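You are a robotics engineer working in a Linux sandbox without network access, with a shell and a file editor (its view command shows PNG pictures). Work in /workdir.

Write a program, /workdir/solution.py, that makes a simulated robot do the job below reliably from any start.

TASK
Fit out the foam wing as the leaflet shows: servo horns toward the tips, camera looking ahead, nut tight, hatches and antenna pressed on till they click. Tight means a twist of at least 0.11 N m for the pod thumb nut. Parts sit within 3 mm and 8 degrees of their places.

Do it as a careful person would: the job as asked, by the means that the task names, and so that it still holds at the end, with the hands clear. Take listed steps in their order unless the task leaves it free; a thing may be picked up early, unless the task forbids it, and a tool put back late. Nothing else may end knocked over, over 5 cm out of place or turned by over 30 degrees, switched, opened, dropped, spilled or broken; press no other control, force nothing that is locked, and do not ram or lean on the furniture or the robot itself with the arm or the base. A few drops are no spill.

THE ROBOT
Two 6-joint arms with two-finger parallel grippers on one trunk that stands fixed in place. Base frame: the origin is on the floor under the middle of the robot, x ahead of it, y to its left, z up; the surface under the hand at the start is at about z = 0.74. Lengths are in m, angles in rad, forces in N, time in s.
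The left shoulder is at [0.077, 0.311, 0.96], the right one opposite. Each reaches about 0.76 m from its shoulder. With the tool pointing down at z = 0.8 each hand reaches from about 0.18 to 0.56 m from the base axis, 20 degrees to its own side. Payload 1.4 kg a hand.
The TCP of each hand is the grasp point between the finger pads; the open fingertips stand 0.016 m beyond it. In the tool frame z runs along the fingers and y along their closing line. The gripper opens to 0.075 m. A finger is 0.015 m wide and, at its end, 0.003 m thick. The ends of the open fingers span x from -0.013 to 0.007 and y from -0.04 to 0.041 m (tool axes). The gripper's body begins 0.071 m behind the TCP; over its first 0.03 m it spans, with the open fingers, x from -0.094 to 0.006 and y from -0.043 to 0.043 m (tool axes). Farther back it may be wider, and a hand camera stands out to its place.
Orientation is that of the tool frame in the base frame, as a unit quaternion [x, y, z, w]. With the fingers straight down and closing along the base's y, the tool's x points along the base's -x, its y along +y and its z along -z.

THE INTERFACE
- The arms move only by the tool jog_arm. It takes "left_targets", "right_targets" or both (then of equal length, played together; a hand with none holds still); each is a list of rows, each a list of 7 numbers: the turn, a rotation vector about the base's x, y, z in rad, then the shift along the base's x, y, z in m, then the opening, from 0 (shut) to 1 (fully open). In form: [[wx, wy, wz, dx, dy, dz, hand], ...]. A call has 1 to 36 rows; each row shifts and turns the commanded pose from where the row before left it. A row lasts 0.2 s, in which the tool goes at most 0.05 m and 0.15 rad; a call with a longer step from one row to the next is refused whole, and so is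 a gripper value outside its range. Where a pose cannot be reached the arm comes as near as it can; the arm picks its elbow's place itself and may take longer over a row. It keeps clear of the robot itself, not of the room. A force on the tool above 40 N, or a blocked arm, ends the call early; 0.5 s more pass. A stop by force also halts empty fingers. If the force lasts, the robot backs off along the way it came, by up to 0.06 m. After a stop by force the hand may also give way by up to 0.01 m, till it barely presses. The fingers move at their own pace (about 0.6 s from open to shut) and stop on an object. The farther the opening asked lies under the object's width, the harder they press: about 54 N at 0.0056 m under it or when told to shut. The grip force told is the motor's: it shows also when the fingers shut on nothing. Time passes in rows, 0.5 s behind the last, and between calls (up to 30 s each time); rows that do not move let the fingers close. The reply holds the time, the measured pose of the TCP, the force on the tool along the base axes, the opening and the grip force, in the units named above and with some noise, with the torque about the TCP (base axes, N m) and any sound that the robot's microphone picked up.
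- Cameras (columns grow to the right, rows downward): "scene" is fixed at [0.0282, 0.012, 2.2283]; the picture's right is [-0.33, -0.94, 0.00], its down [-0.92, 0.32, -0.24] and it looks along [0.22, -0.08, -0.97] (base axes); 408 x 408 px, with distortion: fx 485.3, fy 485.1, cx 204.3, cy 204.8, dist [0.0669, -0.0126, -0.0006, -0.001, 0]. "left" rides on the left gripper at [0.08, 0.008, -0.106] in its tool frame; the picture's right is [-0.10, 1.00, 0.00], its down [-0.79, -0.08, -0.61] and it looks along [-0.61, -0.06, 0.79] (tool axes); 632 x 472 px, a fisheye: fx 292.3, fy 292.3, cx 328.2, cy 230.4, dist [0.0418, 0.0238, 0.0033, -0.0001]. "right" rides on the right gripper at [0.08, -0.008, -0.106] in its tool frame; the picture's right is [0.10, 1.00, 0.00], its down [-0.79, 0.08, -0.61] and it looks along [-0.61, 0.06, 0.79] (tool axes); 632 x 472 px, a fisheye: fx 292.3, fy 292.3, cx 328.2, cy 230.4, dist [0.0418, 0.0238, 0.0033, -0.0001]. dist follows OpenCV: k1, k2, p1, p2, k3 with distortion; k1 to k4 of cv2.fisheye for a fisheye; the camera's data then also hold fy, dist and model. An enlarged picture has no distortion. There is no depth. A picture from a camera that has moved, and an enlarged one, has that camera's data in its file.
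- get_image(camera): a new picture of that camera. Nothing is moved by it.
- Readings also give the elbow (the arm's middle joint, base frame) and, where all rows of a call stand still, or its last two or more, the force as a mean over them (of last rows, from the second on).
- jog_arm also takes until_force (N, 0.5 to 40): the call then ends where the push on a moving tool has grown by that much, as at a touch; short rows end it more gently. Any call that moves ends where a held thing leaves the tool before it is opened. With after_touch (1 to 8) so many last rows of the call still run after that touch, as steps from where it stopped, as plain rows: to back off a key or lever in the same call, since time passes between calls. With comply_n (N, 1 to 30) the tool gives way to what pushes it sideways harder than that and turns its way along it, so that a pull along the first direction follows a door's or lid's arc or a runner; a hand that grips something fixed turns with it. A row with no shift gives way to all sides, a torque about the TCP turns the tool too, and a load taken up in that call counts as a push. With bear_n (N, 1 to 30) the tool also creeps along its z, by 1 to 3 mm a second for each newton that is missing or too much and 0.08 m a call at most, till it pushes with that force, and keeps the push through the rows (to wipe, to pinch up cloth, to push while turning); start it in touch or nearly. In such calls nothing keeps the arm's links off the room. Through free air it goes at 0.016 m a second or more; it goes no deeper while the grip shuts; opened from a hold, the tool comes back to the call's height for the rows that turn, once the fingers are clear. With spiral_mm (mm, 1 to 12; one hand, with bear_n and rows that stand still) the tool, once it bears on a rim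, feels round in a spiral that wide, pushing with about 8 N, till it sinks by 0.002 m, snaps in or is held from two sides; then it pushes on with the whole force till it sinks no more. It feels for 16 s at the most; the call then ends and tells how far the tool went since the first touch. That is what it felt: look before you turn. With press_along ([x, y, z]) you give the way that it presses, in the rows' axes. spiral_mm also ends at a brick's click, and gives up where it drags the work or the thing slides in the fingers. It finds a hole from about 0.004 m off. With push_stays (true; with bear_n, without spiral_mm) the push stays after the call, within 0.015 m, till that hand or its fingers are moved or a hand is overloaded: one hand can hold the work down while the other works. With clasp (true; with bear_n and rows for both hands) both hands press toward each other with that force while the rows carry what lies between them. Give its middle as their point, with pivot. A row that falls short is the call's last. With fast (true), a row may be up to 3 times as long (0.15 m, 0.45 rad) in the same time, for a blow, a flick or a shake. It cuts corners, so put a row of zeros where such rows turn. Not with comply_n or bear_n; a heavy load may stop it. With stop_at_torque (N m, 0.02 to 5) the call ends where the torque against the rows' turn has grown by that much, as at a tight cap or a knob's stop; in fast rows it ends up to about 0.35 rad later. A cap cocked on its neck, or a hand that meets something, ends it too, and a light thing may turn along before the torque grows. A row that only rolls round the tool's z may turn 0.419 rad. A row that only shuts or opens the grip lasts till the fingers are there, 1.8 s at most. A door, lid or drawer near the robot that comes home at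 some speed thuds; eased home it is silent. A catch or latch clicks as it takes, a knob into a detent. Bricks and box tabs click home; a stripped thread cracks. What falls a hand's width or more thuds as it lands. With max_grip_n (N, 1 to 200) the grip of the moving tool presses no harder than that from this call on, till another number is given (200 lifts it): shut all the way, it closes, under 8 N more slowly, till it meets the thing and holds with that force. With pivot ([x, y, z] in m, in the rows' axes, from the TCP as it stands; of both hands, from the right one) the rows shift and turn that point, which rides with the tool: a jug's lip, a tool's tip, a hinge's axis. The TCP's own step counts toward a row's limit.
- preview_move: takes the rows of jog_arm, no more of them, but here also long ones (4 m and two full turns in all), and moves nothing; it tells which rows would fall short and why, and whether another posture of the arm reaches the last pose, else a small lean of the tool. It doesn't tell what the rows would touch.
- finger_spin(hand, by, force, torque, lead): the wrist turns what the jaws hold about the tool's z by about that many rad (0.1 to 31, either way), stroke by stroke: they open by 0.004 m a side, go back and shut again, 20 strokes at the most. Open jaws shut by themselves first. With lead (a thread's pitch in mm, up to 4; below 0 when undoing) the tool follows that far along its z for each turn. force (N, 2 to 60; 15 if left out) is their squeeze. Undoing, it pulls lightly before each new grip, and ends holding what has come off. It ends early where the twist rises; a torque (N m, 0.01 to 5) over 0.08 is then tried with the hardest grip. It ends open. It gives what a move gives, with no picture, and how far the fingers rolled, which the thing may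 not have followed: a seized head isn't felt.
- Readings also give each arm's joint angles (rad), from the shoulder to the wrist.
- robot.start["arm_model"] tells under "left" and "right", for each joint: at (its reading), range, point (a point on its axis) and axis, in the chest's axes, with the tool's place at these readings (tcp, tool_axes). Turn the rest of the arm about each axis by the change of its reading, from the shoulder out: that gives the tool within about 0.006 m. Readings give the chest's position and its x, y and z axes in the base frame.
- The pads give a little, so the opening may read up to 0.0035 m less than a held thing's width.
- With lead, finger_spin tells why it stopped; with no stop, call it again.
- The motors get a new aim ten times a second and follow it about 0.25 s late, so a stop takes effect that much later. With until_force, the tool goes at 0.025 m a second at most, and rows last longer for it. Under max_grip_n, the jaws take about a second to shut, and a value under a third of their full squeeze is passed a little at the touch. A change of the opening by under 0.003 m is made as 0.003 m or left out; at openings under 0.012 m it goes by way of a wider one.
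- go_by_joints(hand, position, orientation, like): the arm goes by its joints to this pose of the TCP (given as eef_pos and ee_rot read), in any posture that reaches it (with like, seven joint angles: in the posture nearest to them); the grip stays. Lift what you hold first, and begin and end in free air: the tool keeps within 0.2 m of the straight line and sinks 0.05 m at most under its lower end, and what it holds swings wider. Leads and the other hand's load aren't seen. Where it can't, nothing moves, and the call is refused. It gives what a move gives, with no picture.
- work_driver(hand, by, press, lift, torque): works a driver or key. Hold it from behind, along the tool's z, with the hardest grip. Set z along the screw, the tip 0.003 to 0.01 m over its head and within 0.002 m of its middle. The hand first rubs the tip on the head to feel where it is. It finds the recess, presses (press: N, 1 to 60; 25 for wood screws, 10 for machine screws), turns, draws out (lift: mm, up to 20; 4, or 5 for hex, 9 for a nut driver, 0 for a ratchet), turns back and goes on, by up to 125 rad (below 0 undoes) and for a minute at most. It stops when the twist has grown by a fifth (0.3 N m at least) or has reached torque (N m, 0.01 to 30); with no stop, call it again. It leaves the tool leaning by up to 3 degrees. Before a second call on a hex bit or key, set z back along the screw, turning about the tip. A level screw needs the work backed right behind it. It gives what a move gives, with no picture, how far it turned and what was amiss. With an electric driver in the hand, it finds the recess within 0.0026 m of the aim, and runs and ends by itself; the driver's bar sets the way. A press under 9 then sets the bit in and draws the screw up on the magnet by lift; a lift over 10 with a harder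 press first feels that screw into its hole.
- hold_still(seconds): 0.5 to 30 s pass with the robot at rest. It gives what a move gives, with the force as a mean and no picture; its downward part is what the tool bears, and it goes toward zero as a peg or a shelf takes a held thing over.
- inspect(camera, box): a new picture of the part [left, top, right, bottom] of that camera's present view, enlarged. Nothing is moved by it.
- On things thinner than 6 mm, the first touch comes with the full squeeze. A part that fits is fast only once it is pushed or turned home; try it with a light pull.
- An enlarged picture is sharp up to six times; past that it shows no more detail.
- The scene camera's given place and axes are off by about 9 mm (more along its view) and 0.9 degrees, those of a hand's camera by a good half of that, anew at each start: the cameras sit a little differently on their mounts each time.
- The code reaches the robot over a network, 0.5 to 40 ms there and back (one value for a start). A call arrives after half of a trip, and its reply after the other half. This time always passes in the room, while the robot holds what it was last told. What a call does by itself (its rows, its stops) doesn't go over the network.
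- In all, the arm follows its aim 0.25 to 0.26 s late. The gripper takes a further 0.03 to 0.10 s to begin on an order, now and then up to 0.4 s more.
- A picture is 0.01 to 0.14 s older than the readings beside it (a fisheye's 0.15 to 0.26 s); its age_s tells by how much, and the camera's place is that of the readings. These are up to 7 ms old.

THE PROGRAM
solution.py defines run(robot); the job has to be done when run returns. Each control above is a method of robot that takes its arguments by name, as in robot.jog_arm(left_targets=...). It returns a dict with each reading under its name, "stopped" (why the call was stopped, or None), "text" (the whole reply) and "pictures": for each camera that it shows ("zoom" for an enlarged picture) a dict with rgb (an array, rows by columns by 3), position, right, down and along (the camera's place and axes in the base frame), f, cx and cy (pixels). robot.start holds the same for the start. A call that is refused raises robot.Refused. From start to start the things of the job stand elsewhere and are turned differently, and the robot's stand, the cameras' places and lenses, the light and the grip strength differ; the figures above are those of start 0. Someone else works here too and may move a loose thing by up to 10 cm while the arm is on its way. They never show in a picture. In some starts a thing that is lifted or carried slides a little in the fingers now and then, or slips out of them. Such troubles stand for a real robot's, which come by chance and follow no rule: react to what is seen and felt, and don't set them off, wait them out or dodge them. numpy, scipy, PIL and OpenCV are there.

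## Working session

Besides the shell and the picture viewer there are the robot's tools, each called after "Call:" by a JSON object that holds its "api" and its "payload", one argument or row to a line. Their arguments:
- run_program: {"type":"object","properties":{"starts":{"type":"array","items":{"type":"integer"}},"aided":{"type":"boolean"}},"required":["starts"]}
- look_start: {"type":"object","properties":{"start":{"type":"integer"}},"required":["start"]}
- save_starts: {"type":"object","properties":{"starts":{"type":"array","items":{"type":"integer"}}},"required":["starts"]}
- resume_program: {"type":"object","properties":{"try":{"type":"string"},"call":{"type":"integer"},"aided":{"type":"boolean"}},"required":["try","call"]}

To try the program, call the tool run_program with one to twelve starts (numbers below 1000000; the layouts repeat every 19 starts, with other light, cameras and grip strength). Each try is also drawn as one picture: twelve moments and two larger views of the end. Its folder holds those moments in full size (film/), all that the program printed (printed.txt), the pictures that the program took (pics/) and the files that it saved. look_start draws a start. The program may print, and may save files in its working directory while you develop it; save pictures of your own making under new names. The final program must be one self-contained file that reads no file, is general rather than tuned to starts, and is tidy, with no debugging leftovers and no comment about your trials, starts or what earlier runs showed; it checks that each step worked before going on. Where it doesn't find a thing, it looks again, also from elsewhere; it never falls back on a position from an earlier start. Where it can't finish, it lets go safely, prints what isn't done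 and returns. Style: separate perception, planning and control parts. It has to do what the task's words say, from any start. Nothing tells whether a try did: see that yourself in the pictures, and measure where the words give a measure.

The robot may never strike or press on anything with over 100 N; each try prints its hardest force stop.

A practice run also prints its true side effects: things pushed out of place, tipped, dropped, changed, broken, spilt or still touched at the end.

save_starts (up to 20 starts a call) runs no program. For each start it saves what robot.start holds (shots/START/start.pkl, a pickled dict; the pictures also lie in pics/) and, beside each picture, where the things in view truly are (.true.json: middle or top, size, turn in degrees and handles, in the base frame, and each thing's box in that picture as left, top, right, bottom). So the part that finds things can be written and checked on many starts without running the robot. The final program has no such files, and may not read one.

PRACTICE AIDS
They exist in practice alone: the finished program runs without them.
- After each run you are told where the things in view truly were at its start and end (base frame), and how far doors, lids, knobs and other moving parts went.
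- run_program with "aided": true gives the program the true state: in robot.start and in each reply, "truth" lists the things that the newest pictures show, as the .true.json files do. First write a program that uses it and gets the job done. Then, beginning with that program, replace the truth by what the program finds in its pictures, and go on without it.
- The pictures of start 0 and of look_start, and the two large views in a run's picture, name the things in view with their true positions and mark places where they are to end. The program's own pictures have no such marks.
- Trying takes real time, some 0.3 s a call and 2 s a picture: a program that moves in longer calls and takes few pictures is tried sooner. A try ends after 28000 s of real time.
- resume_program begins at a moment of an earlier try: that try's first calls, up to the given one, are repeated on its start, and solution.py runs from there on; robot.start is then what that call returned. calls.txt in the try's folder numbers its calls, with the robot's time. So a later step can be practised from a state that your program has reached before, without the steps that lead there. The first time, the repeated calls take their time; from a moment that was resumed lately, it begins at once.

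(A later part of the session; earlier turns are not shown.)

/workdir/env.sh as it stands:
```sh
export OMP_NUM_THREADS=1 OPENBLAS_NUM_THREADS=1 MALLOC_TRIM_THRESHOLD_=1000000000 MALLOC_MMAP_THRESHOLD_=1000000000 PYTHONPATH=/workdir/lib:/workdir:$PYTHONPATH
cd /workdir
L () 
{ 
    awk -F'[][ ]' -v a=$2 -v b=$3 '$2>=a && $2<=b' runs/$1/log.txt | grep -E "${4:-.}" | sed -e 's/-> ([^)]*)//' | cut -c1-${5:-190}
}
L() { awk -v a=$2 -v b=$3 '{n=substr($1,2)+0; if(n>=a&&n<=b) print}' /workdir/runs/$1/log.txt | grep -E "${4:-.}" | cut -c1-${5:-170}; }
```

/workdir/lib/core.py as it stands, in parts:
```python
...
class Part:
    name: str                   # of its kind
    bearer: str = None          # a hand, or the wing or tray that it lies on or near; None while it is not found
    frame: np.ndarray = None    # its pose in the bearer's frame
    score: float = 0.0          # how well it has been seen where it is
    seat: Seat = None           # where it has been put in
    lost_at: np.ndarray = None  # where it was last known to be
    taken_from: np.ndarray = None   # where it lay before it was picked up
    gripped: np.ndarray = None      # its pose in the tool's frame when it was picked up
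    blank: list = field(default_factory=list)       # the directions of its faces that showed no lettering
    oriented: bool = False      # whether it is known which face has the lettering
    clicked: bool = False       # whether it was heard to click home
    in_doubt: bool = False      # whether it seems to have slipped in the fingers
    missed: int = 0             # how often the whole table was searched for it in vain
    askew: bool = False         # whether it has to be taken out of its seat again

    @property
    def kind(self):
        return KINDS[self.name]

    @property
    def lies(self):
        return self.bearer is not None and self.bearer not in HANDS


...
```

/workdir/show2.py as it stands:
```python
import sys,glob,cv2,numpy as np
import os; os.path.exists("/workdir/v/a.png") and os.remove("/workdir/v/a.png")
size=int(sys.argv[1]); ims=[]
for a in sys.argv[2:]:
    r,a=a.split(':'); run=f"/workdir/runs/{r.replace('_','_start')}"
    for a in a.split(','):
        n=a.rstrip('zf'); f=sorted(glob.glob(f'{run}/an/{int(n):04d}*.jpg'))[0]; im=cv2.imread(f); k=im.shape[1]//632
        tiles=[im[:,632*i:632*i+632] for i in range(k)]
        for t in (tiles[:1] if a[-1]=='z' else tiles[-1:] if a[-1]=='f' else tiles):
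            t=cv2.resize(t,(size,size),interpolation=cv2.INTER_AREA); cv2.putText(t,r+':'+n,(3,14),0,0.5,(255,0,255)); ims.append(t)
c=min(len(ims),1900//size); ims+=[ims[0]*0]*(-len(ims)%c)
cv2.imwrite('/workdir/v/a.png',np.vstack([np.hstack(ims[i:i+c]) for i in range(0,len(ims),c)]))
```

```bash
cd /workdir; source env.sh; sed -n 290,356p src/i_plan.py; cat src/h_arm.py | sed -n 75,172p
```

```text
    def leaving(self, part, width, frame, obstacles, seat=None):
        """The (cost, hold) with which a part, as it is now held, can be left in a pose."""
        family = Grasps(inv(part.frame)[None], np.zeros(1), width)
        costs, holds = Site(self, part.bearer, part.kind, [family], frame, obstacles, False, seat, -0.5).rate(0)
        return costs[0], holds[0]

    def corner_for(self, hold, seat, corner):
        """The corner of a seat to dip into: the given one, unless the arm cannot lean that way."""
        def margin(corner):
            step = np.r_[2 * corner, seat.rim - hold.short, way_in(seat, corner)[0]]
            tool = leaned(hold.frame[:3, 3], self.scene.wing, step) @ hold.tool
            return min(self.calibration.margin(hold.hand, tool), 0.1)

        return max(corner * np.array([(1, 1), (-1, -1), (1, -1), (-1, 1)]), key=margin)

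    def widest(self, part, hold):
        """How wide the fingers can open to leave a part."""
        sweep, kinematics = raised(hold.tool, RAISES, way_out(hold.tool)), self.calibration.kinematics[hold.hand]
        openings = np.minimum(hold.opening + np.array([18, 10, 4, 0]), FULL_OPENING)
        rooms = [self.obstacles(part).room_for_arm(kinematics, sweep, opening, 4).min() for opening in openings]
        return next(opening for opening, room in zip(openings, rooms) if room > min(2.5, rooms[-1] - 0.3))

    def free_sockets(self):
        return [seat for seat in SEATS if seat.kind == "fin" and self.scene.occupant(seat) is None]

    def socket_for(self, part, width):
        """A free socket in which a fin, which does not stand by itself, can be left as it is now held; or None."""
        costs = [(self.leaving(part, width, self.scene.wing @ seat.frame, self.obstacles(), seat)[0], seat)
                 for seat in self.free_sockets() if part.name == "fin"]
        return min((pair for pair in costs if pair[0] < 7), key=lambda pair: pair[0], default=(0, None))[1]

    def put_aside(self, part, width):
        """A hold with which a part, as it is now held, can be set down somewhere; or None."""
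        obstacles = self.obstacles()
        stops = self.table_stops(part, obstacles, 3) + ([] if part.taken_from is None else [(part.taken_from, 0.6)])
        for spot, angle in itertools.product(self.free_spots(part, obstacles, 3), range(0, 360, 45)):
            frame = turn(Z, angle * DEG) @ DOWNWARD @ part.frame        # on a corner, to fall over as it will
            lowest = min(apply(frame, part.kind.shape.corners)[:, 2].min(), -TIP)
            stops.append((shift(*(spot - apply(frame, part.kind.centre))[:2], spot[2] - lowest) @ frame, 3))
        choices = [self.leaving(part, width, frame, obstacles) + (extra,) for frame, extra in stops]
        return min(choices, key=lambda choice: choice[0] + 3 * choice[2], default=(0, None))[1]

    def table_stops(self, part, obstacles, count):
        """Poses in which a part can be set down, each with a cost."""
        kind = part.kind
        stops = [(kind.resting(down, angle * DEG, *spot), 0 if down[2] < -0.99 else 0.5, spot[2])
                 for spot in self.free_spots(part, obstacles, count) for down in kind.rests[part.name == "fin":]
                 for angle in np.arange(0, 360 / (kind.turns if abs(down[2]) > 0.99 else 1), 22.5)]
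        return [(frame, cost) for frame, cost, floor in stops
                if obstacles.room(apply(frame, kind.shape.skin) * (1, 1, 0) + (floor + 6) * Z, 0, 5) > 4.9]

    def free_spots(self, part, obstacles, count):
        """Free places between the trays where both arms reach well, and places in the trays.  What
        could roll off the table is kept in a tray."""
        corners = np.vstack([apply(frame, TRAY.corners) for _, frame in self.scene.trays()])
        hull = ConvexHull(corners[:, :2]).equations
        spots = table_grid(TABLE + 0.0, 15).reshape(-1, 3)
        spots = spots[(spots[:, :2] @ hull[:, :2].T + hull[:, 2]).max(1) < 8]
        bases = [kinematics.base for kinematics in self.calibration.kinematics.values()]
        reach = np.max([np.linalg.norm(spots - base, axis=1) for base in bases], 0)
        areas = [] if part.kind.topples else [(spots[np.argsort(reach + 3 * np.maximum(270 - spots[:, 0], 0))], count)]
        for _, frame in self.scene.trays():
            spots = apply(frame, np.array(list(itertools.product(range(-105, 106, 15), range(-45, 46, 15), [TRAY_FLOOR]))))
            reach = np.min([np.linalg.norm(spots - base, axis=1) for base in bases], 0)
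            areas.append((spots[np.argsort(np.abs(reach - 420) + 0.5 * np.abs(spots[:, 1] - frame[1, 3]))], 3 if part.kind.topples else 1))
        radius = min(np.linalg.norm((part.kind.shape.corners - part.kind.spot)[:, :2], axis=1).max(), 30) + 12
        rings, chosen = np.vstack([circle(0, 0, 5.5, share * radius, 16) for share in (0.3, 0.65, 1)]), []
        """Centres of spheres of LINK_RADIUS that cover the forearm and the wrist."""
        points, _ = self.joints(self.angles(tool))
        return np.array([[1, 0, 0], [0.75, 0.25, 0], [0.5, 0.5, 0], [0.25, 0.75, 0], [0, 1, 0], [0, 0, 1]]) @ points[..., 2:5, :]


def level_axes(yaw):
    cosine, sine = np.cos(yaw), np.sin(yaw)
    return np.stack([cosine, sine, 0 * yaw], -1), np.stack([-sine, cosine, 0 * yaw], -1)


def leaning(out, angle):
    """The direction that leans from upright toward `out` by an angle."""
    return np.sin(angle)[..., None] * out + np.cos(angle)[..., None] * Z


LINK_RADIUS = 48.0


@functools.lru_cache(maxsize=64)
def hand_spheres(opening):
    """Rows of (x, y, z, radius) in the tool's frame that cover the fingers, the gripper and its camera."""
    sections, rows = np.array(FINGER_SECTIONS)[::-1].T, []
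    for z in (16, 14.5, 12, 9, 5, 0, -5, -12, -20, -30, -42, -55, -66):
        back, inner, outer = (np.interp(z, sections[0], column) for column in sections[1:])
        for x in np.linspace(back, 4 if z == TIP else 5.6, math.ceil((5.6 - back) / (3.5 if z >= 5 else 9)) + 1):
            rows += [(x, sign * (opening / 2 + y), z, 0) for y in (inner, outer) for sign in (1, -1)]
    rows += [(x, y, -84, 20) for x in (-80, -56, -32, -8) for y in (-30, 0, 30)]
    rows += [(-44, 0, z, 42) for z in (-125, -160)] + [(82, y, -123, 17) for y in (-13, 13)] + [(x, 0, -128, 16) for x in (45, 10)]
    return np.array(rows)


HAND_CORNERS = np.array([(x, y * side, z) for side in (1, -1) for x, y, z in (
    (5.6, 24, -14), (5.6, 41, -55), (-70, 37, -45), (-90, 41, -60), (4, 43, -95), (-94, 43, -95), (-44, 38, -140), (96, 14, -119))])


def room_to_shelf(tools):
    """How far a half-open hand is from the robot's own trunk; 50 stands for far."""
    room, near = np.full(tools.shape[:-2], 50.0), np.asarray(tools[..., 0, 3] < 345)
    points = carried(tools[near], HAND_CORNERS)[:, :, None]
    beyond = np.maximum([solid.low for solid in SHELF.solids] - points, points - [solid.high for solid in SHELF.solids])
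    room[near] = np.linalg.norm(np.maximum(beyond, 0), axis=-1).min((1, 2))
    return room


def carried(tools, points):
    """Points of the tool's frame in the base frame, for a stack of poses."""
    return points @ np.swapaxes(tools[..., :3, :3], -1, -2) + tools[..., None, :3, 3]


def arm_obstacles(kinematics, tool, opening):
    """An arm as a list of (shape, pose)."""
    links = kinematics.links(tool)
    centres = [*links, *np.linspace(kinematics.base, links[0], 4, endpoint=False)]
    return [(fingers(round(opening)), tool), (HAND_BACK, tool)] + [(LINK, shift(*centre)) for centre in centres]


HAND_BACK = Shape([box(-82, -6, -38, 38, -200, -101, "black"), box(-6, 112, -24, 24, -150, -92, "black")], spacing=1000)
LINK = Shape([lathe([(44, -72), (75, -31), (75, 31), (44, 72)], "black", sides=8)], spacing=1000)


class Obstacles:
    """The table and some shapes on or over it."""

    def __init__(self, things):
        self.things = list(things)

    def plus(self, things):
        return Obstacles(self.things + list(things))

    def room(self, centres, radii, enough):
        """For each set of spheres in a stack, the least gap to anything, up to `enough`."""
        points, radii = centres.reshape(-1, 3), np.broadcast_to(radii, centres.shape[:-1]).ravel()
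        room = np.minimum(points[:, 2] - radii - TABLE, enough)
        low, high = points - (radii + enough)[:, None], points + (radii + enough)[:, None]
        lowest, highest = low.min(0), high.max(0)
        for shape, frame in self.things:
            corners = apply(frame, shape.corners)
            if np.any(corners.min(0) > highest) or np.any(corners.max(0) < lowest):
                continue
            near = np.flatnonzero(low[:, 2] < corners[:, 2].max())
            near = near[np.all((low[near] < corners.max(0)) & (high[near] > corners.min(0)), 1)]
            local = apply(inv(frame), points[near])
            for solid in shape.solids:
                outside = np.maximum(solid.low - local, local - solid.high).max(1)
                close = np.flatnonzero(outside - radii[near] < room[near])
                distance = np.maximum((local[close] @ solid.normals.T - solid.offsets).max(1), outside[close])
                room[near[close]] = np.minimum(room[near[close]], distance - radii[near[close]])
        return room.reshape(centres.shape[:-1]).min(-1)

    def room_for_arm(self, kinematics, tools, opening, enough, load=None):
        """The same for an arm in a stack of poses; `load` is the (shape, pose in the tool) of what it holds."""
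        spheres = hand_spheres(round(opening, 1))
        if load:
            spheres = np.vstack([spheres, np.pad(apply(load[1], load[0].skin), ((0, 0), (0, 1)))])
        centres = np.concatenate([carried(tools, spheres[:, :3]), kinematics.links(tools)], -2)
        return self.room(centres, np.r_[spheres[:, 3], [LINK_RADIUS] * 6], enough)
```

```bash
cd /workdir; source env.sh; P='NOTE|INJECT|search|plan|locate|SEAT|watch'; S='s/oriented/or/;s/ tilt / t/g;s/ head / h/g;s/ open / o/g;s/ short / s/g;s/ tip.*//;s/plan [0-9.]*s/plan/;s/locate [0-9.]*s/loc/;s/search [0-9]*s/srch/;s/ [0-9]*s\]/]/'
echo 105; L 033_start105 287 421 "$P" 170 | sed "$S" | cut -c1-120| head -34; echo 107; L 033_start107 69 176 "$P" 170 | sed "$S" | cut -c1-120 | head -24
```

```text
105
[287] SEAT left servo True out 1.0 0.86 (-0.2 0.1 0.8 | -0.3 0.9 -0.2) TRUE (63.0 123.0 18.0) yaw -180 t0 z [6, 31]
[287] plan radio receiver radio receiver 1.3 left t15 h-91 o23 s0.0 > left t15 h-88 o18 s3.0
[291] loc receiver True 0.67 (-0.1 0.5 0.6 | -0.0 0.0 -0.1) up 1.00 or True
[298] INJECT receiver 8 9 wing (-5.0 -2.5 72.8)
[299] NOTE the receiver slipped out of the fingers
[303] srch recei:0.00
[303] SEAT radio receiver False out 0.0 0.00 (0.0 0.0 0.0 | 0.0 0.0 0.0) TRUE (116.0 99.0 11.0) yaw 44 t167 z [0, 22]
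[306] srch recei:0.00
[306] SEAT radio receiver False out 0.0 0.00 (0.0 0.0 0.0 | 0.0 0.0 0.0) TRUE (116.0 99.0 11.0) yaw 44 t167 z [0, 22]
[310] srch recei:0.70*
[310] plan radio receiver radio receiver 2.5 left t29 h-41 o23 s0.0 > left t30 h-88 o18 s4.5
[313] loc receiver True 0.57 (8.6 2.4 10.6 | 5.4 -100.5 -0.2) up 0.14 or False
[317] loc receiver True 0.54 (-1.1 0.7 11.4 | -1.9 171.8 -0.4) up -0.00 or False
[320] loc receiver True 0.58 (-1.1 1.9 -0.5 | 0.6 7.9 -0.1) up -0.14 or False
[323] loc receiver True 0.60 (-2.0 0.5 -0.6 | -0.1 1.9 -1.2) up -0.17 or False
[326] loc receiver True 0.73 (2.9 -1.7 0.0 | -2.2 -9.5 0.8) up -0.00 or False
[326] plan radio receiver table 8.1 right t51 h-43 o24 s0.0 > right t30 h135 o19 s0.0
[329] loc receiver False 0.73 (0.0 0.0 0.0 | 0.0 0.0 0.0) up -0.00 or True
[329] srch recei:0.00
[332] srch recei:0.00
[335] srch recei:0.74
[335] plan radio receiver radio receiver 1.3 right t15 h135 o20 s0.0 > right t15 h92 o18 s3.0
[338] loc receiver True 0.75 (-7.9 -1.5 8.0 | -0.2 90.0 0.2) up 0.00 or False
[341] loc receiver True 0.49 (-6.7 -0.2 -1.5 | -0.4 8.1 10.0) up -0.14 or False
[344] loc receiver True 0.59 (4.5 4.9 5.2 | 3.2 -24.9 -10.3) up 0.28 or False
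[347] loc receiver True 0.65 (2.9 -6.0 11.2 | 15.2 -162.3 6.3) up 0.00 or False
[350] loc receiver True 0.53 (1.5 1.4 14.9 | 0.8 179.6 -2.9) up -0.00 or False
[350] plan radio receiver table 7.9 right t35 h136 o21 s0.0 > right t45 h-0 o19 s0.0
[353] loc receiver True 0.63 (-0.8 -1.8 -2.4 | -0.6 0.1 0.6) up -0.00 or True
[359] NOTE the fingers did not get around the receiver
[361] plan radio receiver table 8.8 left t49 h-44 o24 s0.0 > left t30 h0 o19 s0.0
[365] loc receiver False 0.63 (0.0 0.0 0.0 | 0.0 0.0 0.0) up -0.00 or True
[365] srch recei:0.00
[369] srch recei:0.00
107
[69] SEAT autopilot True out -0.1 0.84 (0.4 0.2 -0.2 | 0.2 0.2 -0.5) TRUE (47.0 0.2 27.0) yaw -180 t0 z [19, 35]
[69] plan video transmitter video transmitter 3.3 left t30 h90 o37 s0.0 > left t30 h-90 o32 s8.8
[72] loc transmitter True 0.68 (0.3 0.6 -0.5 | -0.0 0.0 -0.1) up 1.00 or True
[81] INJECT transmitter 6 28 wing (120.0 252.3 160.7)
[82] NOTE the transmitter slipped out of the fingers
[85] srch trans:0.62*
[85] plan video transmitter table 8.4 left t15 h54 o19 s0.0 > left t15 h-22 o14 s0.0
[88] loc transmitter False 0.62 (0.0 0.0 0.0 | 0.0 0.0 0.0) up 0.00 or False
[88] srch trans:0.00
[93] srch trans:0.54*
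[96] loc transmitter True 0.69 (-0.1 0.3 0.3 | 0.4 -0.0 0.0) up -0.00 or True
[96] plan video transmitter table 8.4 left t15 h55 o19 s0.0 > left t15 h-22 o14 s0.0
[99] loc transmitter False 0.69 (0.0 0.0 0.0 | 0.0 0.0 0.0) up -0.00 or True
[99] srch trans:0.00
[104] srch trans:0.46*
[107] loc transmitter True 0.63 (-0.5 0.2 0.1 | 0.5 -0.0 0.0) up -0.00 or True
[107] plan video transmitter table 8.4 left t15 h55 o19 s0.0 > left t15 h-22 o14 s0.0
[110] loc transmitter False 0.63 (0.0 0.0 0.0 | 0.0 0.0 0.0) up -0.00 or True
[110] srch trans:0.00
[114] srch trans:0.46*
[117] loc transmitter True 0.62 (-0.5 0.2 0.1 | 0.1 -0.0 0.0) up -0.00 or True
[117] plan video transmitter table 8.4 left t15 h55 o19 s0.0 > left t15 h-22 o14 s0.0
[120] loc transmitter False 0.62 (0.0 0.0 0.0 | 0.0 0.0 0.0) up -0.00 or True
[120] srch trans:0.00
```

```bash
cd /workdir; source env.sh; python3 show2.py 380 033_105:310z,313z,326z,329z,338z 033_107:88z,96z,99z 033_104:31z,34z 2>&1 | tail -1;  L 033_start104 16 40 'NOTE|INJECT|search' 100 | head -5; ls runs/033_start104/an | head -12 | tr '\n' ' '
```

```text
IndexError: list index out of range
[16 31s] search 8s spar:0.81 nut:0.64 tail :0.73 nose :0.79 anten:0.61*
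[29 58s] INJECT autopilot 6 14 wing (99.1 176.9 175.7)
[30 59s] NOTE the autopilot slipped out of the fingers
[33 61s] search 1s autop:0.61*
0004.jpg 0008.jpg 0012.jpg 0016.jpg 0020.jpg 0033.jpg 0037.jpg 0040.jpg 0049.jpg 0052.jpg 0056.jpg 0065.jpg 
```

```bash
cd /workdir; source env.sh; python3 show2.py 380 033_105:310z,313z,326z,329z,338z 033_107:88z,96z,99z 033_104:33z,37z;  L 033_start104 33 70 'NOTE|INJECT|search|plan|locate' 130 | head -12
```

```text
[33 61s] search 1s autop:0.61*
[33 61s] plan 1.5s autopilot autopilot 1.5 right tilt 36 head 91 open 35 short 0.0 > right tilt 15 head 91 open 30 short 4.5 tip (
[37 71s] locate 7.6s autopilot True 0.55 (-0.6 9.8 14.1 | 3.9 -176.5 32.8) up -1.00 oriented True
[37 71s] plan 26.9s autopilot table 8.0 right tilt 45 head 93 open 35 short 0.0 > right tilt 45 head -112 open 30 short 0.0 tip (0
[40 90s] locate 3.2s autopilot True 0.42 (-0.5 2.0 -1.7 | 0.0 -0.0 1.5) up -1.00 oriented True
[61 135s] plan 28.2s autopilot table 7.6 left tilt 45 head -90 open 35 short 0.0 > left tilt 45 head 68 open 30 short 0.0 tip (0.0
[65 153s] locate 3.0s autopilot False 0.65 (0.0 0.0 0.0 | 0.0 0.0 0.0) up -1.00 oriented True
[65 153s] search 8s autop:0.00
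[69 170s] search 14s autop:0.00
```

View /workdir/v/a.png

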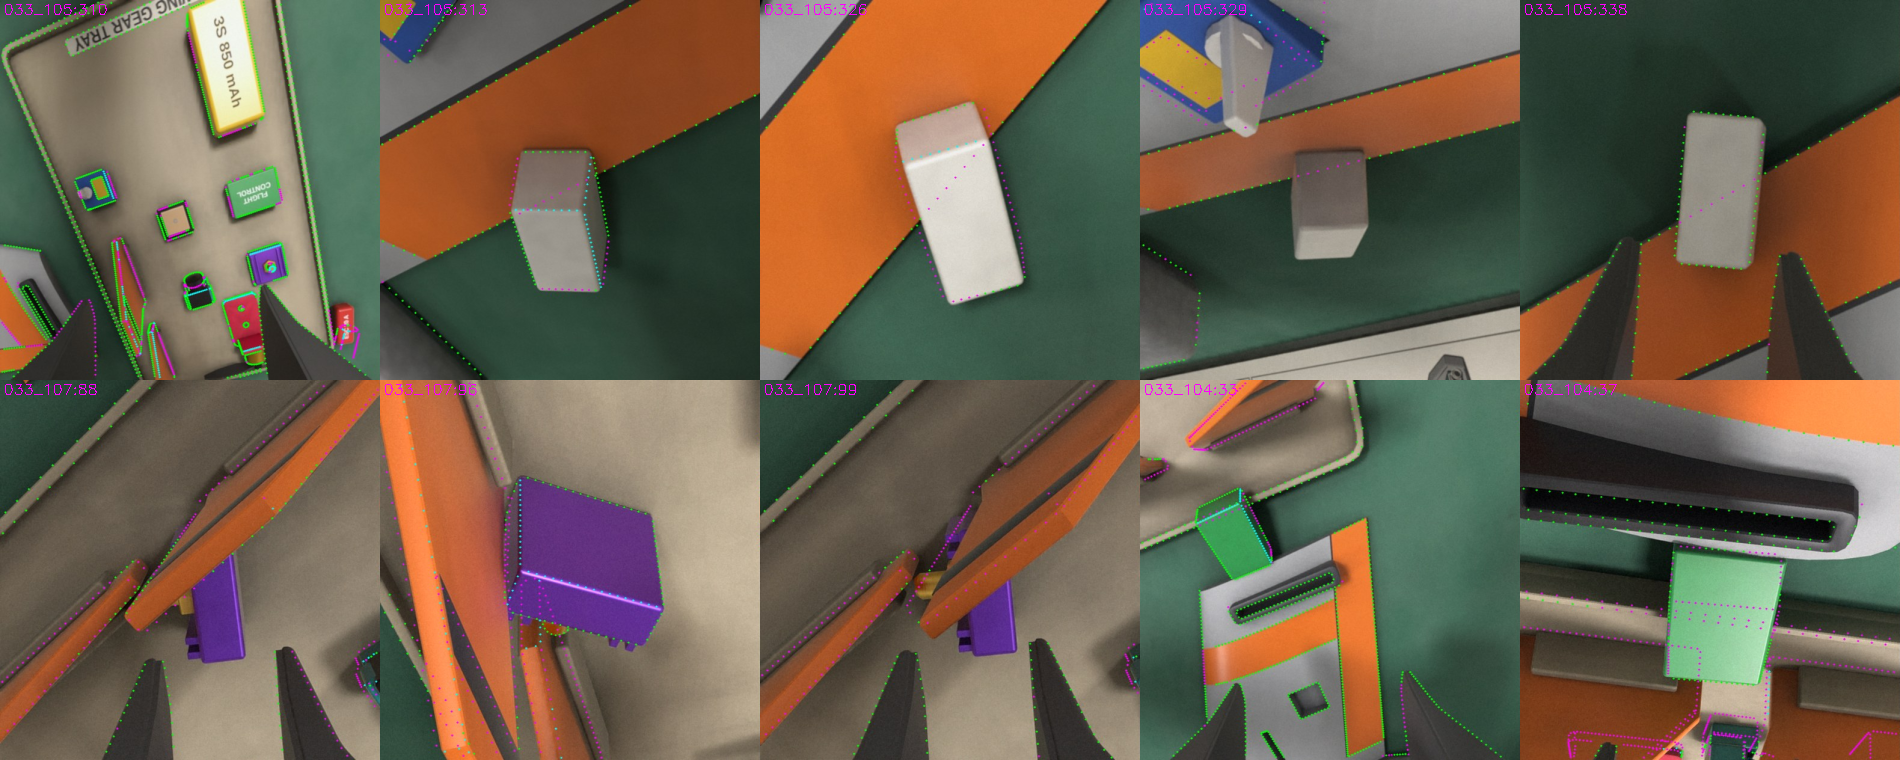

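```bash
cd /workdir; source env.sh; cat >> env.sh <<'E'
B() { L $1 $2 $3 "${5:-NOTE|INJECT|search|plan|locate|SEAT|watch}" 200 | sed 's/oriented/or/;s/ tilt / t/g;s/ head / h/g;s/ open / o/g;s/ short / s/g;s/ tip.*//;s/plan [0-9.]*s/plan/;s/locate [0-9.]*s/loc/;s/search [0-9]*s/srch/;s/ [0-9]*s\]/]/;s/ yaw / y/;s/TRUE/T/' | cut -c1-${6:-125} | head -${4:-25}; }
E
source env.sh; echo 108; B 033_start108 217 332 22; echo 109; B 033_start109 209 312 20; echo 107; B 033_start107 478 589 12; echo 106; B 033_start106 39 147 24
```

```text
108
[217] SEAT radio receiver True out 0.3 0.86 (0.1 -0.4 0.3 | 0.0 0.0 0.3) T (-7.0 -0.5 26.0) y-179 t0 z [19, 34]
[217] plan satellite receiver satellite receiver 1.4 left t0 h-2 o33 s0.0 > left t0 h-94 o28 s6.0
[220] loc satellite True 0.77 (0.2 -0.9 0.0 | -0.0 -0.0 0.1) up 1.00 or True
[228] INJECT satellite 6 16 wing (8.9 205.2 169.1)
[229] NOTE the satellite slipped out of the fingers
[232] srch satel:0.49*
[235] loc satellite True 0.64 (-0.9 0.1 2.0 | 0.0 -0.0 1.4) up -1.00 or True
[235] plan satellite receiver table 10.5 left t30 h-122 o30 s0.0 > left t49 h-90 o28 s42.8
[238] loc satellite True 0.78 (1.0 -0.0 -0.7 | -0.0 0.0 -1.7) up -1.00 or True
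[254] plan satellite receiver satellite receiver 4.0 right t45 h-90 o33 s0.0 > right t45 h86 o28 s7.5
[258] loc satellite True 0.66 (-0.4 3.5 -6.0 | -0.2 0.0 -0.0) up 0.00 or True
[264] NOTE the fingers did not get around the satellite
[265] plan satellite receiver satellite receiver 6.4 right t45 h-90 o33 s0.0 > right t45 h86 o28 s7.5
[268] loc satellite True 0.68 (0.3 -0.3 0.4 | -0.3 -0.0 0.0) up 0.00 or True
[274] NOTE the fingers did not get around the satellite
[275] plan satellite receiver table 7.7 left t15 h-90 o33 s0.0 > left t15 h90 o28 s0.0
[279] loc satellite True 0.77 (-0.4 -0.6 1.1 | 0.2 -0.0 0.0) up -0.00 or True
[292] plan satellite receiver satellite receiver 4.3 left t30 h90 o33 s0.0 > left t60 h-94 o28 s9.0
[295] loc satellite True 0.57 (-0.4 0.9 1.1 | 0.2 -0.0 -0.0) up -0.00 or True
[317] SEAT satellite receiver True out 9.9 0.52 (0.6 2.3 8.9 | 3.4 -1.1 -0.3) T (-11.8 72.4 26.0) y-180 t30 z [12, 39]
[320] SEAT satellite receiver True out 10.5 0.81 (3.6 0.5 5.2 | -0.4 -26.3 -0.4) T (-11.8 72.4 26.0) y-180 t30 z [12, 39]
[320] plan satellite receiver satellite receiver 2.5 left t11 h-4 o30 s0.0 > left t15 h-94 o28 s6.0
109
[209] SEAT motor driver True out 0.5 0.87 (-0.2 -0.1 0.4 | 0.2 -0.1 -0.4) T (75.0 -0.7 27.0) y-180 t0 z [19, 34]
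[209] plan motor pod motor pod 1.7 left t45 h0 o31 s0.0 > left t45 h-0 o26 s0.0
[213] loc pod True 0.70 (1.5 -0.4 0.7 | 0.0 -0.0 9.5) up 1.00 or True
[220] INJECT pod 4 13 wing (165.1 221.2 187.5)
[221] NOTE the pod slipped out of the fingers
[224] srch pod:0.57*
[224] plan motor pod table inf
[227] loc pod False 0.57 (0.0 0.0 0.0 | 0.0 0.0 0.0) up -0.87 or False
[231] srch pod:0.56*
[231] plan motor pod table inf
[234] loc pod False 0.56 (0.0 0.0 0.0 | 0.0 0.0 0.0) up -0.86 or False
[239] srch pod:0.54*
[242] loc pod True 0.57 (0.2 -0.1 -1.1 | -0.2 -1.5 0.4) up -0.87 or True
[242] plan motor pod table inf
[245] loc pod False 0.57 (0.0 0.0 0.0 | 0.0 0.0 0.0) up -0.87 or True
[249] srch pod:0.56*
[252] loc pod True 0.57 (0.2 -0.1 -1.1 | -0.2 -1.5 0.4) up -0.87 or True
[252] plan motor pod table 23.4 left t30 h-29 o27 s0.0 > left t0 h-23 o26 s0.0
[255] loc pod True 0.65 (-0.5 -0.1 -1.0 | 0.1 -0.9 -0.3) up -0.87 or True
[261] NOTE the fingers did not get around the pod
107
[481] loc camera True 0.63 (1.1 -0.9 0.4 | 0.0 -0.0 -0.4) up 1.00 or True
[487] INJECT camera 7 17 wing (5.8 149.2 166.7)
[488] NOTE the camera slipped out of the fingers
[491] srch camer:0.00
[494] srch camer:0.00
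[497] srch camer:0.00
[500] srch camer:0.00
[503] srch camer:0.42*
[506] loc camera True 0.50 (-0.1 -0.3 -0.5 | 0.0 0.3 -0.0) up -0.00 or True
[506] plan camera table inf
[506] NOTE there is no way to take the camera
[509] srch camer:0.45*
106
[49] plan battery battery 0.7 left t0 h-1 o43 s0.0 > left t0 h-0 o38 s3.6
[52] loc battery True 0.82 (0.1 -0.0 0.2 | 0.0 0.0 0.0) up 1.00 or True
[58] INJECT battery 5 13 wing (-3.6 181.3 169.3)
[59] NOTE the battery slipped out of the fingers
[62] srch batte:0.70
[62] plan battery battery 1.3 left t13 h69 o43 s0.0 > left t0 h-0 o38 s3.6
[65] loc battery True 0.82 (-0.2 0.8 1.0 | 3.1 1.2 0.3) up 0.96 or False
[68] loc battery True 0.81 (-1.5 -0.1 0.7 | -0.1 1.1 0.1) up 0.96 or False
[71] loc battery True 0.81 (0.9 -0.5 23.7 | -0.2 -179.7 -1.7) up -0.95 or True
[71] plan battery table 10.9 left t42 h63 o43 s0.0 > left t45 h90 o38 s0.0
[74] loc battery True 0.81 (-1.1 0.6 -0.4 | 0.2 0.4 -0.0) up -0.95 or True
[88] plan battery battery 4.9 right t60 h90 o43 s0.0 > right t30 h-0 o38 s5.4
[92] loc battery False 0.84 (0.0 0.0 0.0 | 0.0 0.0 0.0) up 0.00 or True
[92] srch batte:0.00
[96] srch batte:0.74*
[96] plan battery table 6.1 left t45 h90 o43 s0.0 > left t45 h-113 o38 s0.0
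[97] NOTE the left arm did not arrive: it fell short
[98] plan battery table 7.3 right t15 h90 o43 s0.0 > right t15 h90 o38 s0.0
[102] loc battery True 0.78 (0.3 0.3 26.9 | 0.0 -180.0 0.5) up 0.00 or True
[103] plan battery battery 5.0 right t60 h90 o43 s0.0 > right t30 h-0 o38 s3.6
[106] loc battery True 0.52 (-0.5 -0.8 -2.8 | 2.6 -0.0 0.0) up -0.00 or True
[147] SEAT battery True out 1.5 0.83 (0.2 0.3 0.9 | -0.3 0.8 -0.2) T (-61.0 0.0 24.0) y1 t0 z [12, 36]
[147] plan motor driver motor driver 1.2 left t0 h-58 o24 s0.0 > left t0 h-89 o19 s4.5
```

```bash
cd /workdir; source env.sh; python3 show2.py 380 033_109:224z,227z,255z 033_107:491z,506z 033_106:92z,96f,106z 033_108:258z,268z; L 033_start106 96 112 . 150 | grep -v "look\|plan\|loc"; L 033_start108 258 264 . 130 | grep -v "look\|plan\|loc"
```

```text
[96 171s] search 3s batte:0.74*
[97 181s] L 18r (-14.8 33.7 -14.4) -> (217.5 128.5 811.0) F (0.6 -0.3 -0.9) w42.8    left hand out of reach, approached as far as the arm can: row 15 
[97 181s] NOTE the left arm did not arrive: it fell short
[98 183s] L 4r (0.2 -0.0 50.1) -> (215.2 129.7 860.3) F (0.4 0.6 -0.5) w42.8    
[99 192s] L 10r (50.0 370.8 96.3) -> (267.5 503.4 962.7) F (-1.3 -0.5 -0.1) w42.8    
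[100 196s] R 18r (-46.5 593.4 -126.0) -> (218.7 91.5 834.8) F (-0.5 -0.5 0.1) w42.8    
[102 196s] lettering yellow up 0.0 0.279
[103 201s] R 4r (-0.0 -0.0 50.0) -> (218.4 94.2 880.8) F (-0.2 -1.3 -0.3) w42.8    
[104 203s] R 7r (-0.2 -12.2 -63.5) -> (218.3 82.6 825.0) F (-0.6 0.1 1.4) w42.8    
[107 206s] R 2r (1.3 17.2 -34.5) -> (218.7 98.8 788.7) F (-0.9 -0.6 0.8) w42.8    
[108 207s] R 2r (1.6 2.3 -8.9) -> (219.8 101.1 778.9) F (-0.4 -0.5 0.7) w42.8    
[109 208s] R 2r (0.5 -0.1 -5.2) -> (220.2 102.6 773.5) F (-0.4 0.7 -0.3) w42.8    
[110 209s] R 1r (0.1 -1.6 0.2) -> (219.9 99.9 771.0) F (-0.1 -0.3 0.0) w42.8    
[111 210s] R 1r (0.4 1.1 2.7) -> (220.6 100.5 773.3) F (-0.4 0.3 -1.4) w42.8    
[112 211s] R 1r (0.0 0.0 0.0) -> (221.1 101.0 774.4) F (-0.7 0.6 0.0) w33.3    
[259 517s] R 3r (-0.6 21.3 -35.0) -> (234.4 -147.0 783.3) F (0.0 0.2 0.7) w32.8    
[260 518s] R 3r (-3.1 -0.1 -12.0) -> (231.3 -146.8 773.2) F (0.3 -0.6 0.9) w32.8    
[261 520s] R 2r (0.2 -0.3 -7.5) -> (231.0 -146.9 772.8) F (-3.9 -5.7 16.4) w32.8    
[262 520s] R 1r (0.6 -0.0 -6.8) -> (230.8 -146.7 771.9) F (-5.1 -10.0 33.7) w32.8    
[263 521s] R 1r (0.8 -0.3 -5.9) -> (229.9 -146.3 774.8) F (0.3 -0.2 0.8) w32.8     stopped in row 1 (right hand): the force on the
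[264 522s] R 1r (1.8 -0.6 -8.8) -> (231.6 -146.2 772.5) F (-3.7 -8.0 26.6) w32.8    
[264 522s] NOTE the fingers did not get around the satellite
```

View /workdir/v/a.png

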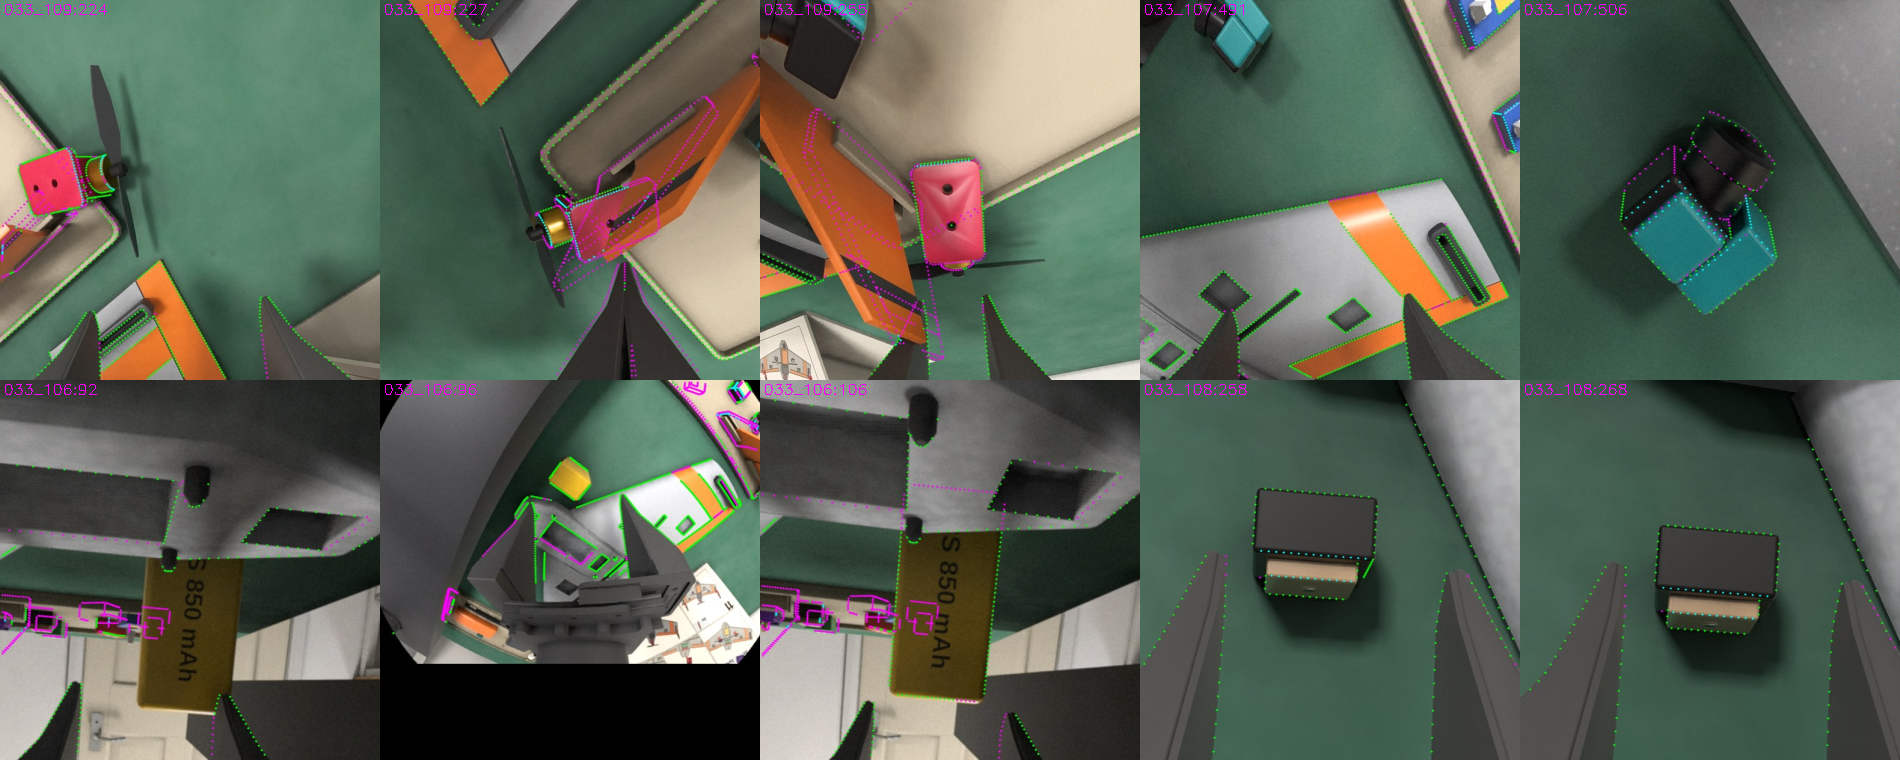

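```bash
cd /workdir; source env.sh; for d in runs/033_start10[0-9] runs/031_start*; do echo -n "$(basename $d) "; grep "=====" $d/log.txt | tail -1; done; nproc; L 033_start106 74 99 'look|R |L ' 150 | cut -c1-140 | tail -22
```

```text
033_start100 [253 338s] ===== end real 839s cpu 88s mem 250
033_start101 [334 482s] ===== end real 1207s cpu 138s mem 252
033_start102 [335 671s] ===== end real 1656s cpu 287s mem 253
033_start103 [240 317s] ===== end real 813s cpu 89s mem 245
033_start104 [667 1235s] ===== over antenna real 2747s cpu 483s mem 307
033_start105 [559 1371s] ===== end real 2913s cpu 713s mem 255
033_start106 [384 652s] ===== end real 1605s cpu 255s mem 301
033_start107 [588 1154s] ===== end real 2494s cpu 532s mem 245
033_start108 [389 747s] ===== end real 1760s cpu 338s mem 259
033_start109 [527 904s] ===== end real 2091s cpu 340s mem 289
031_start11 [957 1534s] ===== end real 3406s cpu 518s mem 310
031_start13 [970 1466s] ===== end real 3030s cpu 422s mem 268
031_start6 [792 1380s] ===== end real 2833s cpu 582s mem 320
031_start7 [722 1081s] ===== end real 2209s cpu 319s mem 261
1
[75 133s] L 2r (-7.7 17.6 -32.4) -> (269.8 296.0 792.0) F (-0.3 -0.4 0.4) w42.8    
[76 134s] L 2r (-4.2 2.7 -9.7) -> (264.9 298.1 782.1) F (0.8 -0.5 -0.3) w42.8    
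[77 135s] L 2r (-0.8 1.4 -5.6) -> (264.2 299.7 777.2) F (0.3 -0.5 -0.1) w42.8    
[78 136s] L 1r (0.0 0.0 0.0) -> (264.4 300.5 777.0) F (-1.3 0.1 0.7) w33.3    
[79 137s] L 3r (0.2 -0.1 45.0) -> (262.8 301.3 819.1) F (-0.3 -0.4 -1.1) w33.3    
[80 141s] L 18r (-38.6 -174.1 1.9) -> (222.0 129.7 817.0) F (0.0 0.3 -0.3) w33.3    
[82 141s] look L wing (-1.3 1.8 0.2 | 0.5 0.3 -0.3) load 0.84 (-0.4 -0.0 -0.3 | 0.0 -0.1 0.0)  
[83 144s] L 3r (-0.9 -4.0 -19.6) -> (219.6 126.8 797.5) F (0.1 0.4 -0.7) w33.3    
[84 145s] L 2r (0.4 0.3 -7.9) -> (219.7 127.0 789.8) F (-1.8 -1.1 -0.6) w33.3    
[85 146s] L 2r (0.3 0.1 -3.7) -> (218.7 126.6 786.7) F (-0.9 0.0 0.5) w33.3    
[86 147s] L 1r (0.0 0.0 0.0) -> (220.0 125.7 787.4) F (0.2 0.1 0.0) w56.4    
[87 148s] L 3r (-0.1 -0.0 45.0) -> (220.3 125.6 831.2) F (0.3 -1.0 -1.7) w56.1    
[88 149s] L 4r (0.2 -0.0 50.0) -> (218.9 125.6 881.6) F (-0.2 -0.3 -1.0) w56.4    
[89 152s] L 11r (46.4 374.6 75.7) -> (264.2 501.7 962.2) F (-1.7 -1.5 -0.4) w56.4    
[90 156s] R 18r (-43.4 581.7 -142.7) -> (229.6 76.3 820.2) F (0.6 0.2 0.4) w42.8    right hand out of reach, approached as far as the arm ca
[92 156s] look R wing (2.2 -3.9 -5.4 | -1.1 -0.3 -0.2)
[93 167s] R 18r (34.3 -576.3 147.4) -> (264.1 -501.0 958.8) F (-0.5 1.3 -0.8) w42.8    
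[94 171s] L 12r (-33.6 -393.5 -117.8) -> (234.3 103.2 844.3) F (1.2 -0.2 -0.6) w75.1    
[96 171s] look L wing (0.4 3.4 -1.7 | 0.1 -0.2 0.1)
[97 181s] L 18r (-14.8 33.7 -14.4) -> (217.5 128.5 811.0) F (0.6 -0.3 -0.9) w42.8    left hand out of reach, approached as far as the arm ca
[98 183s] L 4r (0.2 -0.0 50.1) -> (215.2 129.7 860.3) F (0.4 0.6 -0.5) w42.8    
[99 192s] L 10r (50.0 370.8 96.3) -> (267.5 503.4 962.7) F (-1.3 -0.5 -0.1) w42.8    
```

```bash
cd /workdir; source env.sh; ls runs/033_start106/film | tr '\n' ' '; python3 show2.py 380 033_106:65f,74f,82f,96f,102f; L 033_start106 39 52 . 150 | cut -c1-150| head -14; L 033_start106 20 39 'slide|R |L ' 120 | cut -c1-110 | tail -17
```

```text
00_0s.png 01_35s.png 02_63s.png 03_90s.png 04_119s.png 05_156s.png 06_216s.png 07_273s.png 08_348s.png 09_442s.png 10_559s.png 11_657s.png [39 67s] look L wing (0.3 0.4 -0.3 | 0.0 0.1 -0.1)
[39 67s] ===== battery real 203s cpu 34s mem 301
[40 71s] L 12r (-36.5 -419.2 13.1) -> (362.7 36.2 818.3) F (1.0 0.2 -0.1) w74.8    
[41 71s] look L wing (-0.3 2.3 -0.8 | 0.6 -0.2 -0.1)
[42 73s] L 2r (-2.0 0.6 -32.4) -> (361.3 39.4 784.6) F (-0.6 0.0 1.0) w74.8    
[43 74s] L 2r (-1.1 -0.5 -9.6) -> (359.8 39.5 774.5) F (-0.8 -0.5 -0.7) w74.8    
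[44 74s] L 2r (0.4 -0.6 -5.4) -> (359.7 39.4 768.2) F (-2.9 1.6 0.6) w74.8    
[45 76s] L 1r (0.0 0.0 0.0) -> (360.4 39.2 767.9) F (-0.5 -1.5 1.6) w48.3    
[46 78s] L 7r (60.0 -1.8 -0.0) -> (418.7 36.9 768.2) F (-0.8 -0.6 0.3) w34.7    
[47 79s] L 1r (0.0 0.0 0.0) -> (418.9 36.5 768.0) F (0.3 0.0 1.0) w74.8    
[48 80s] L 3r (0.1 -0.0 44.9) -> (418.4 37.9 809.9) F (0.7 -1.3 -0.7) w74.8    
[49 80s] look L wing (0.3 -0.9 -0.4 | 0.0 0.0 0.0)
[49 80s] plan 2.5s battery battery 0.7 left tilt 0 head -1 open 43 short 0.0 > left tilt 0 head -0 open 38 short 3.6 tip (-1.0 0.0 15.2) w 34.0
[50 85s] L 12r (-177.9 379.6 18.4) -> (241.1 426.8 831.6) F (-0.3 -0.7 0.1) w42.8    
[20 38s] look R wing (6.8 4.4 -0.8 | 0.1 -0.6 -1.4)
[21 42s] R 6r (8.1 -234.5 -30.1) -> (303.1 -295.8 927.3) F (1.2 0.5 0.4) w75.1    
[24 42s] look R wing (1.0 1.1 2.5 | 0.9 -0.4 -0.3)
[25 50s] R 8r (-74.2 75.2 -55.3) -> (229.8 -217.2 875.5) F (1.1 -0.6 0.8) w75.1    
[28 50s] look R wing (-2.6 -1.1 -0.7 | -0.3 0.0 -0.0)
[29 58s] R 8r (39.6 -282.7 86.0) -> (263.1 -503.9 957.3) F (-1.1 1.3 -0.2) w75.1    
[30 59s] L 6r (93.1 -36.4 -150.4) -> (361.7 464.6 808.6) F (0.7 0.8 -0.1) w16.3    
[31 59s] look L wing (-0.7 -2.8 -0.3 | -0.3 0.4 0.1)
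[32 61s] L 2r (1.5 2.7 -30.8) -> (361.5 465.1 777.4) F (-0.6 -1.6 0.9) w16.3    
[33 62s] L 2r (0.2 -0.3 -10.0) -> (363.0 465.3 768.0) F (-0.3 -1.0 0.7) w16.3    
[34 63s] L 2r (-1.3 -0.5 -6.6) -> (361.1 465.4 761.0) F (0.3 0.1 0.4) w16.3    
[35 64s] L 1r (0.0 0.0 0.0) -> (361.1 464.8 760.5) F (-0.2 0.0 0.1) w2.7    
[36 65s] L 4r (38.8 0.1 0.0) -> (390.9 463.4 760.2) F (-3.4 -0.9 0.2) w2.7    
[37 66s] L 1r (0.0 0.0 0.0) -> (394.3 464.2 760.5) F (-0.7 0.1 0.3) w15.6    
[38 67s] L 3r (0.1 0.0 44.9) -> (396.9 464.8 802.1) F (1.0 -0.4 -0.7) w15.6    
[39 67s] look L wing (0.3 0.4 -0.3 | 0.0 0.1 -0.1)
```

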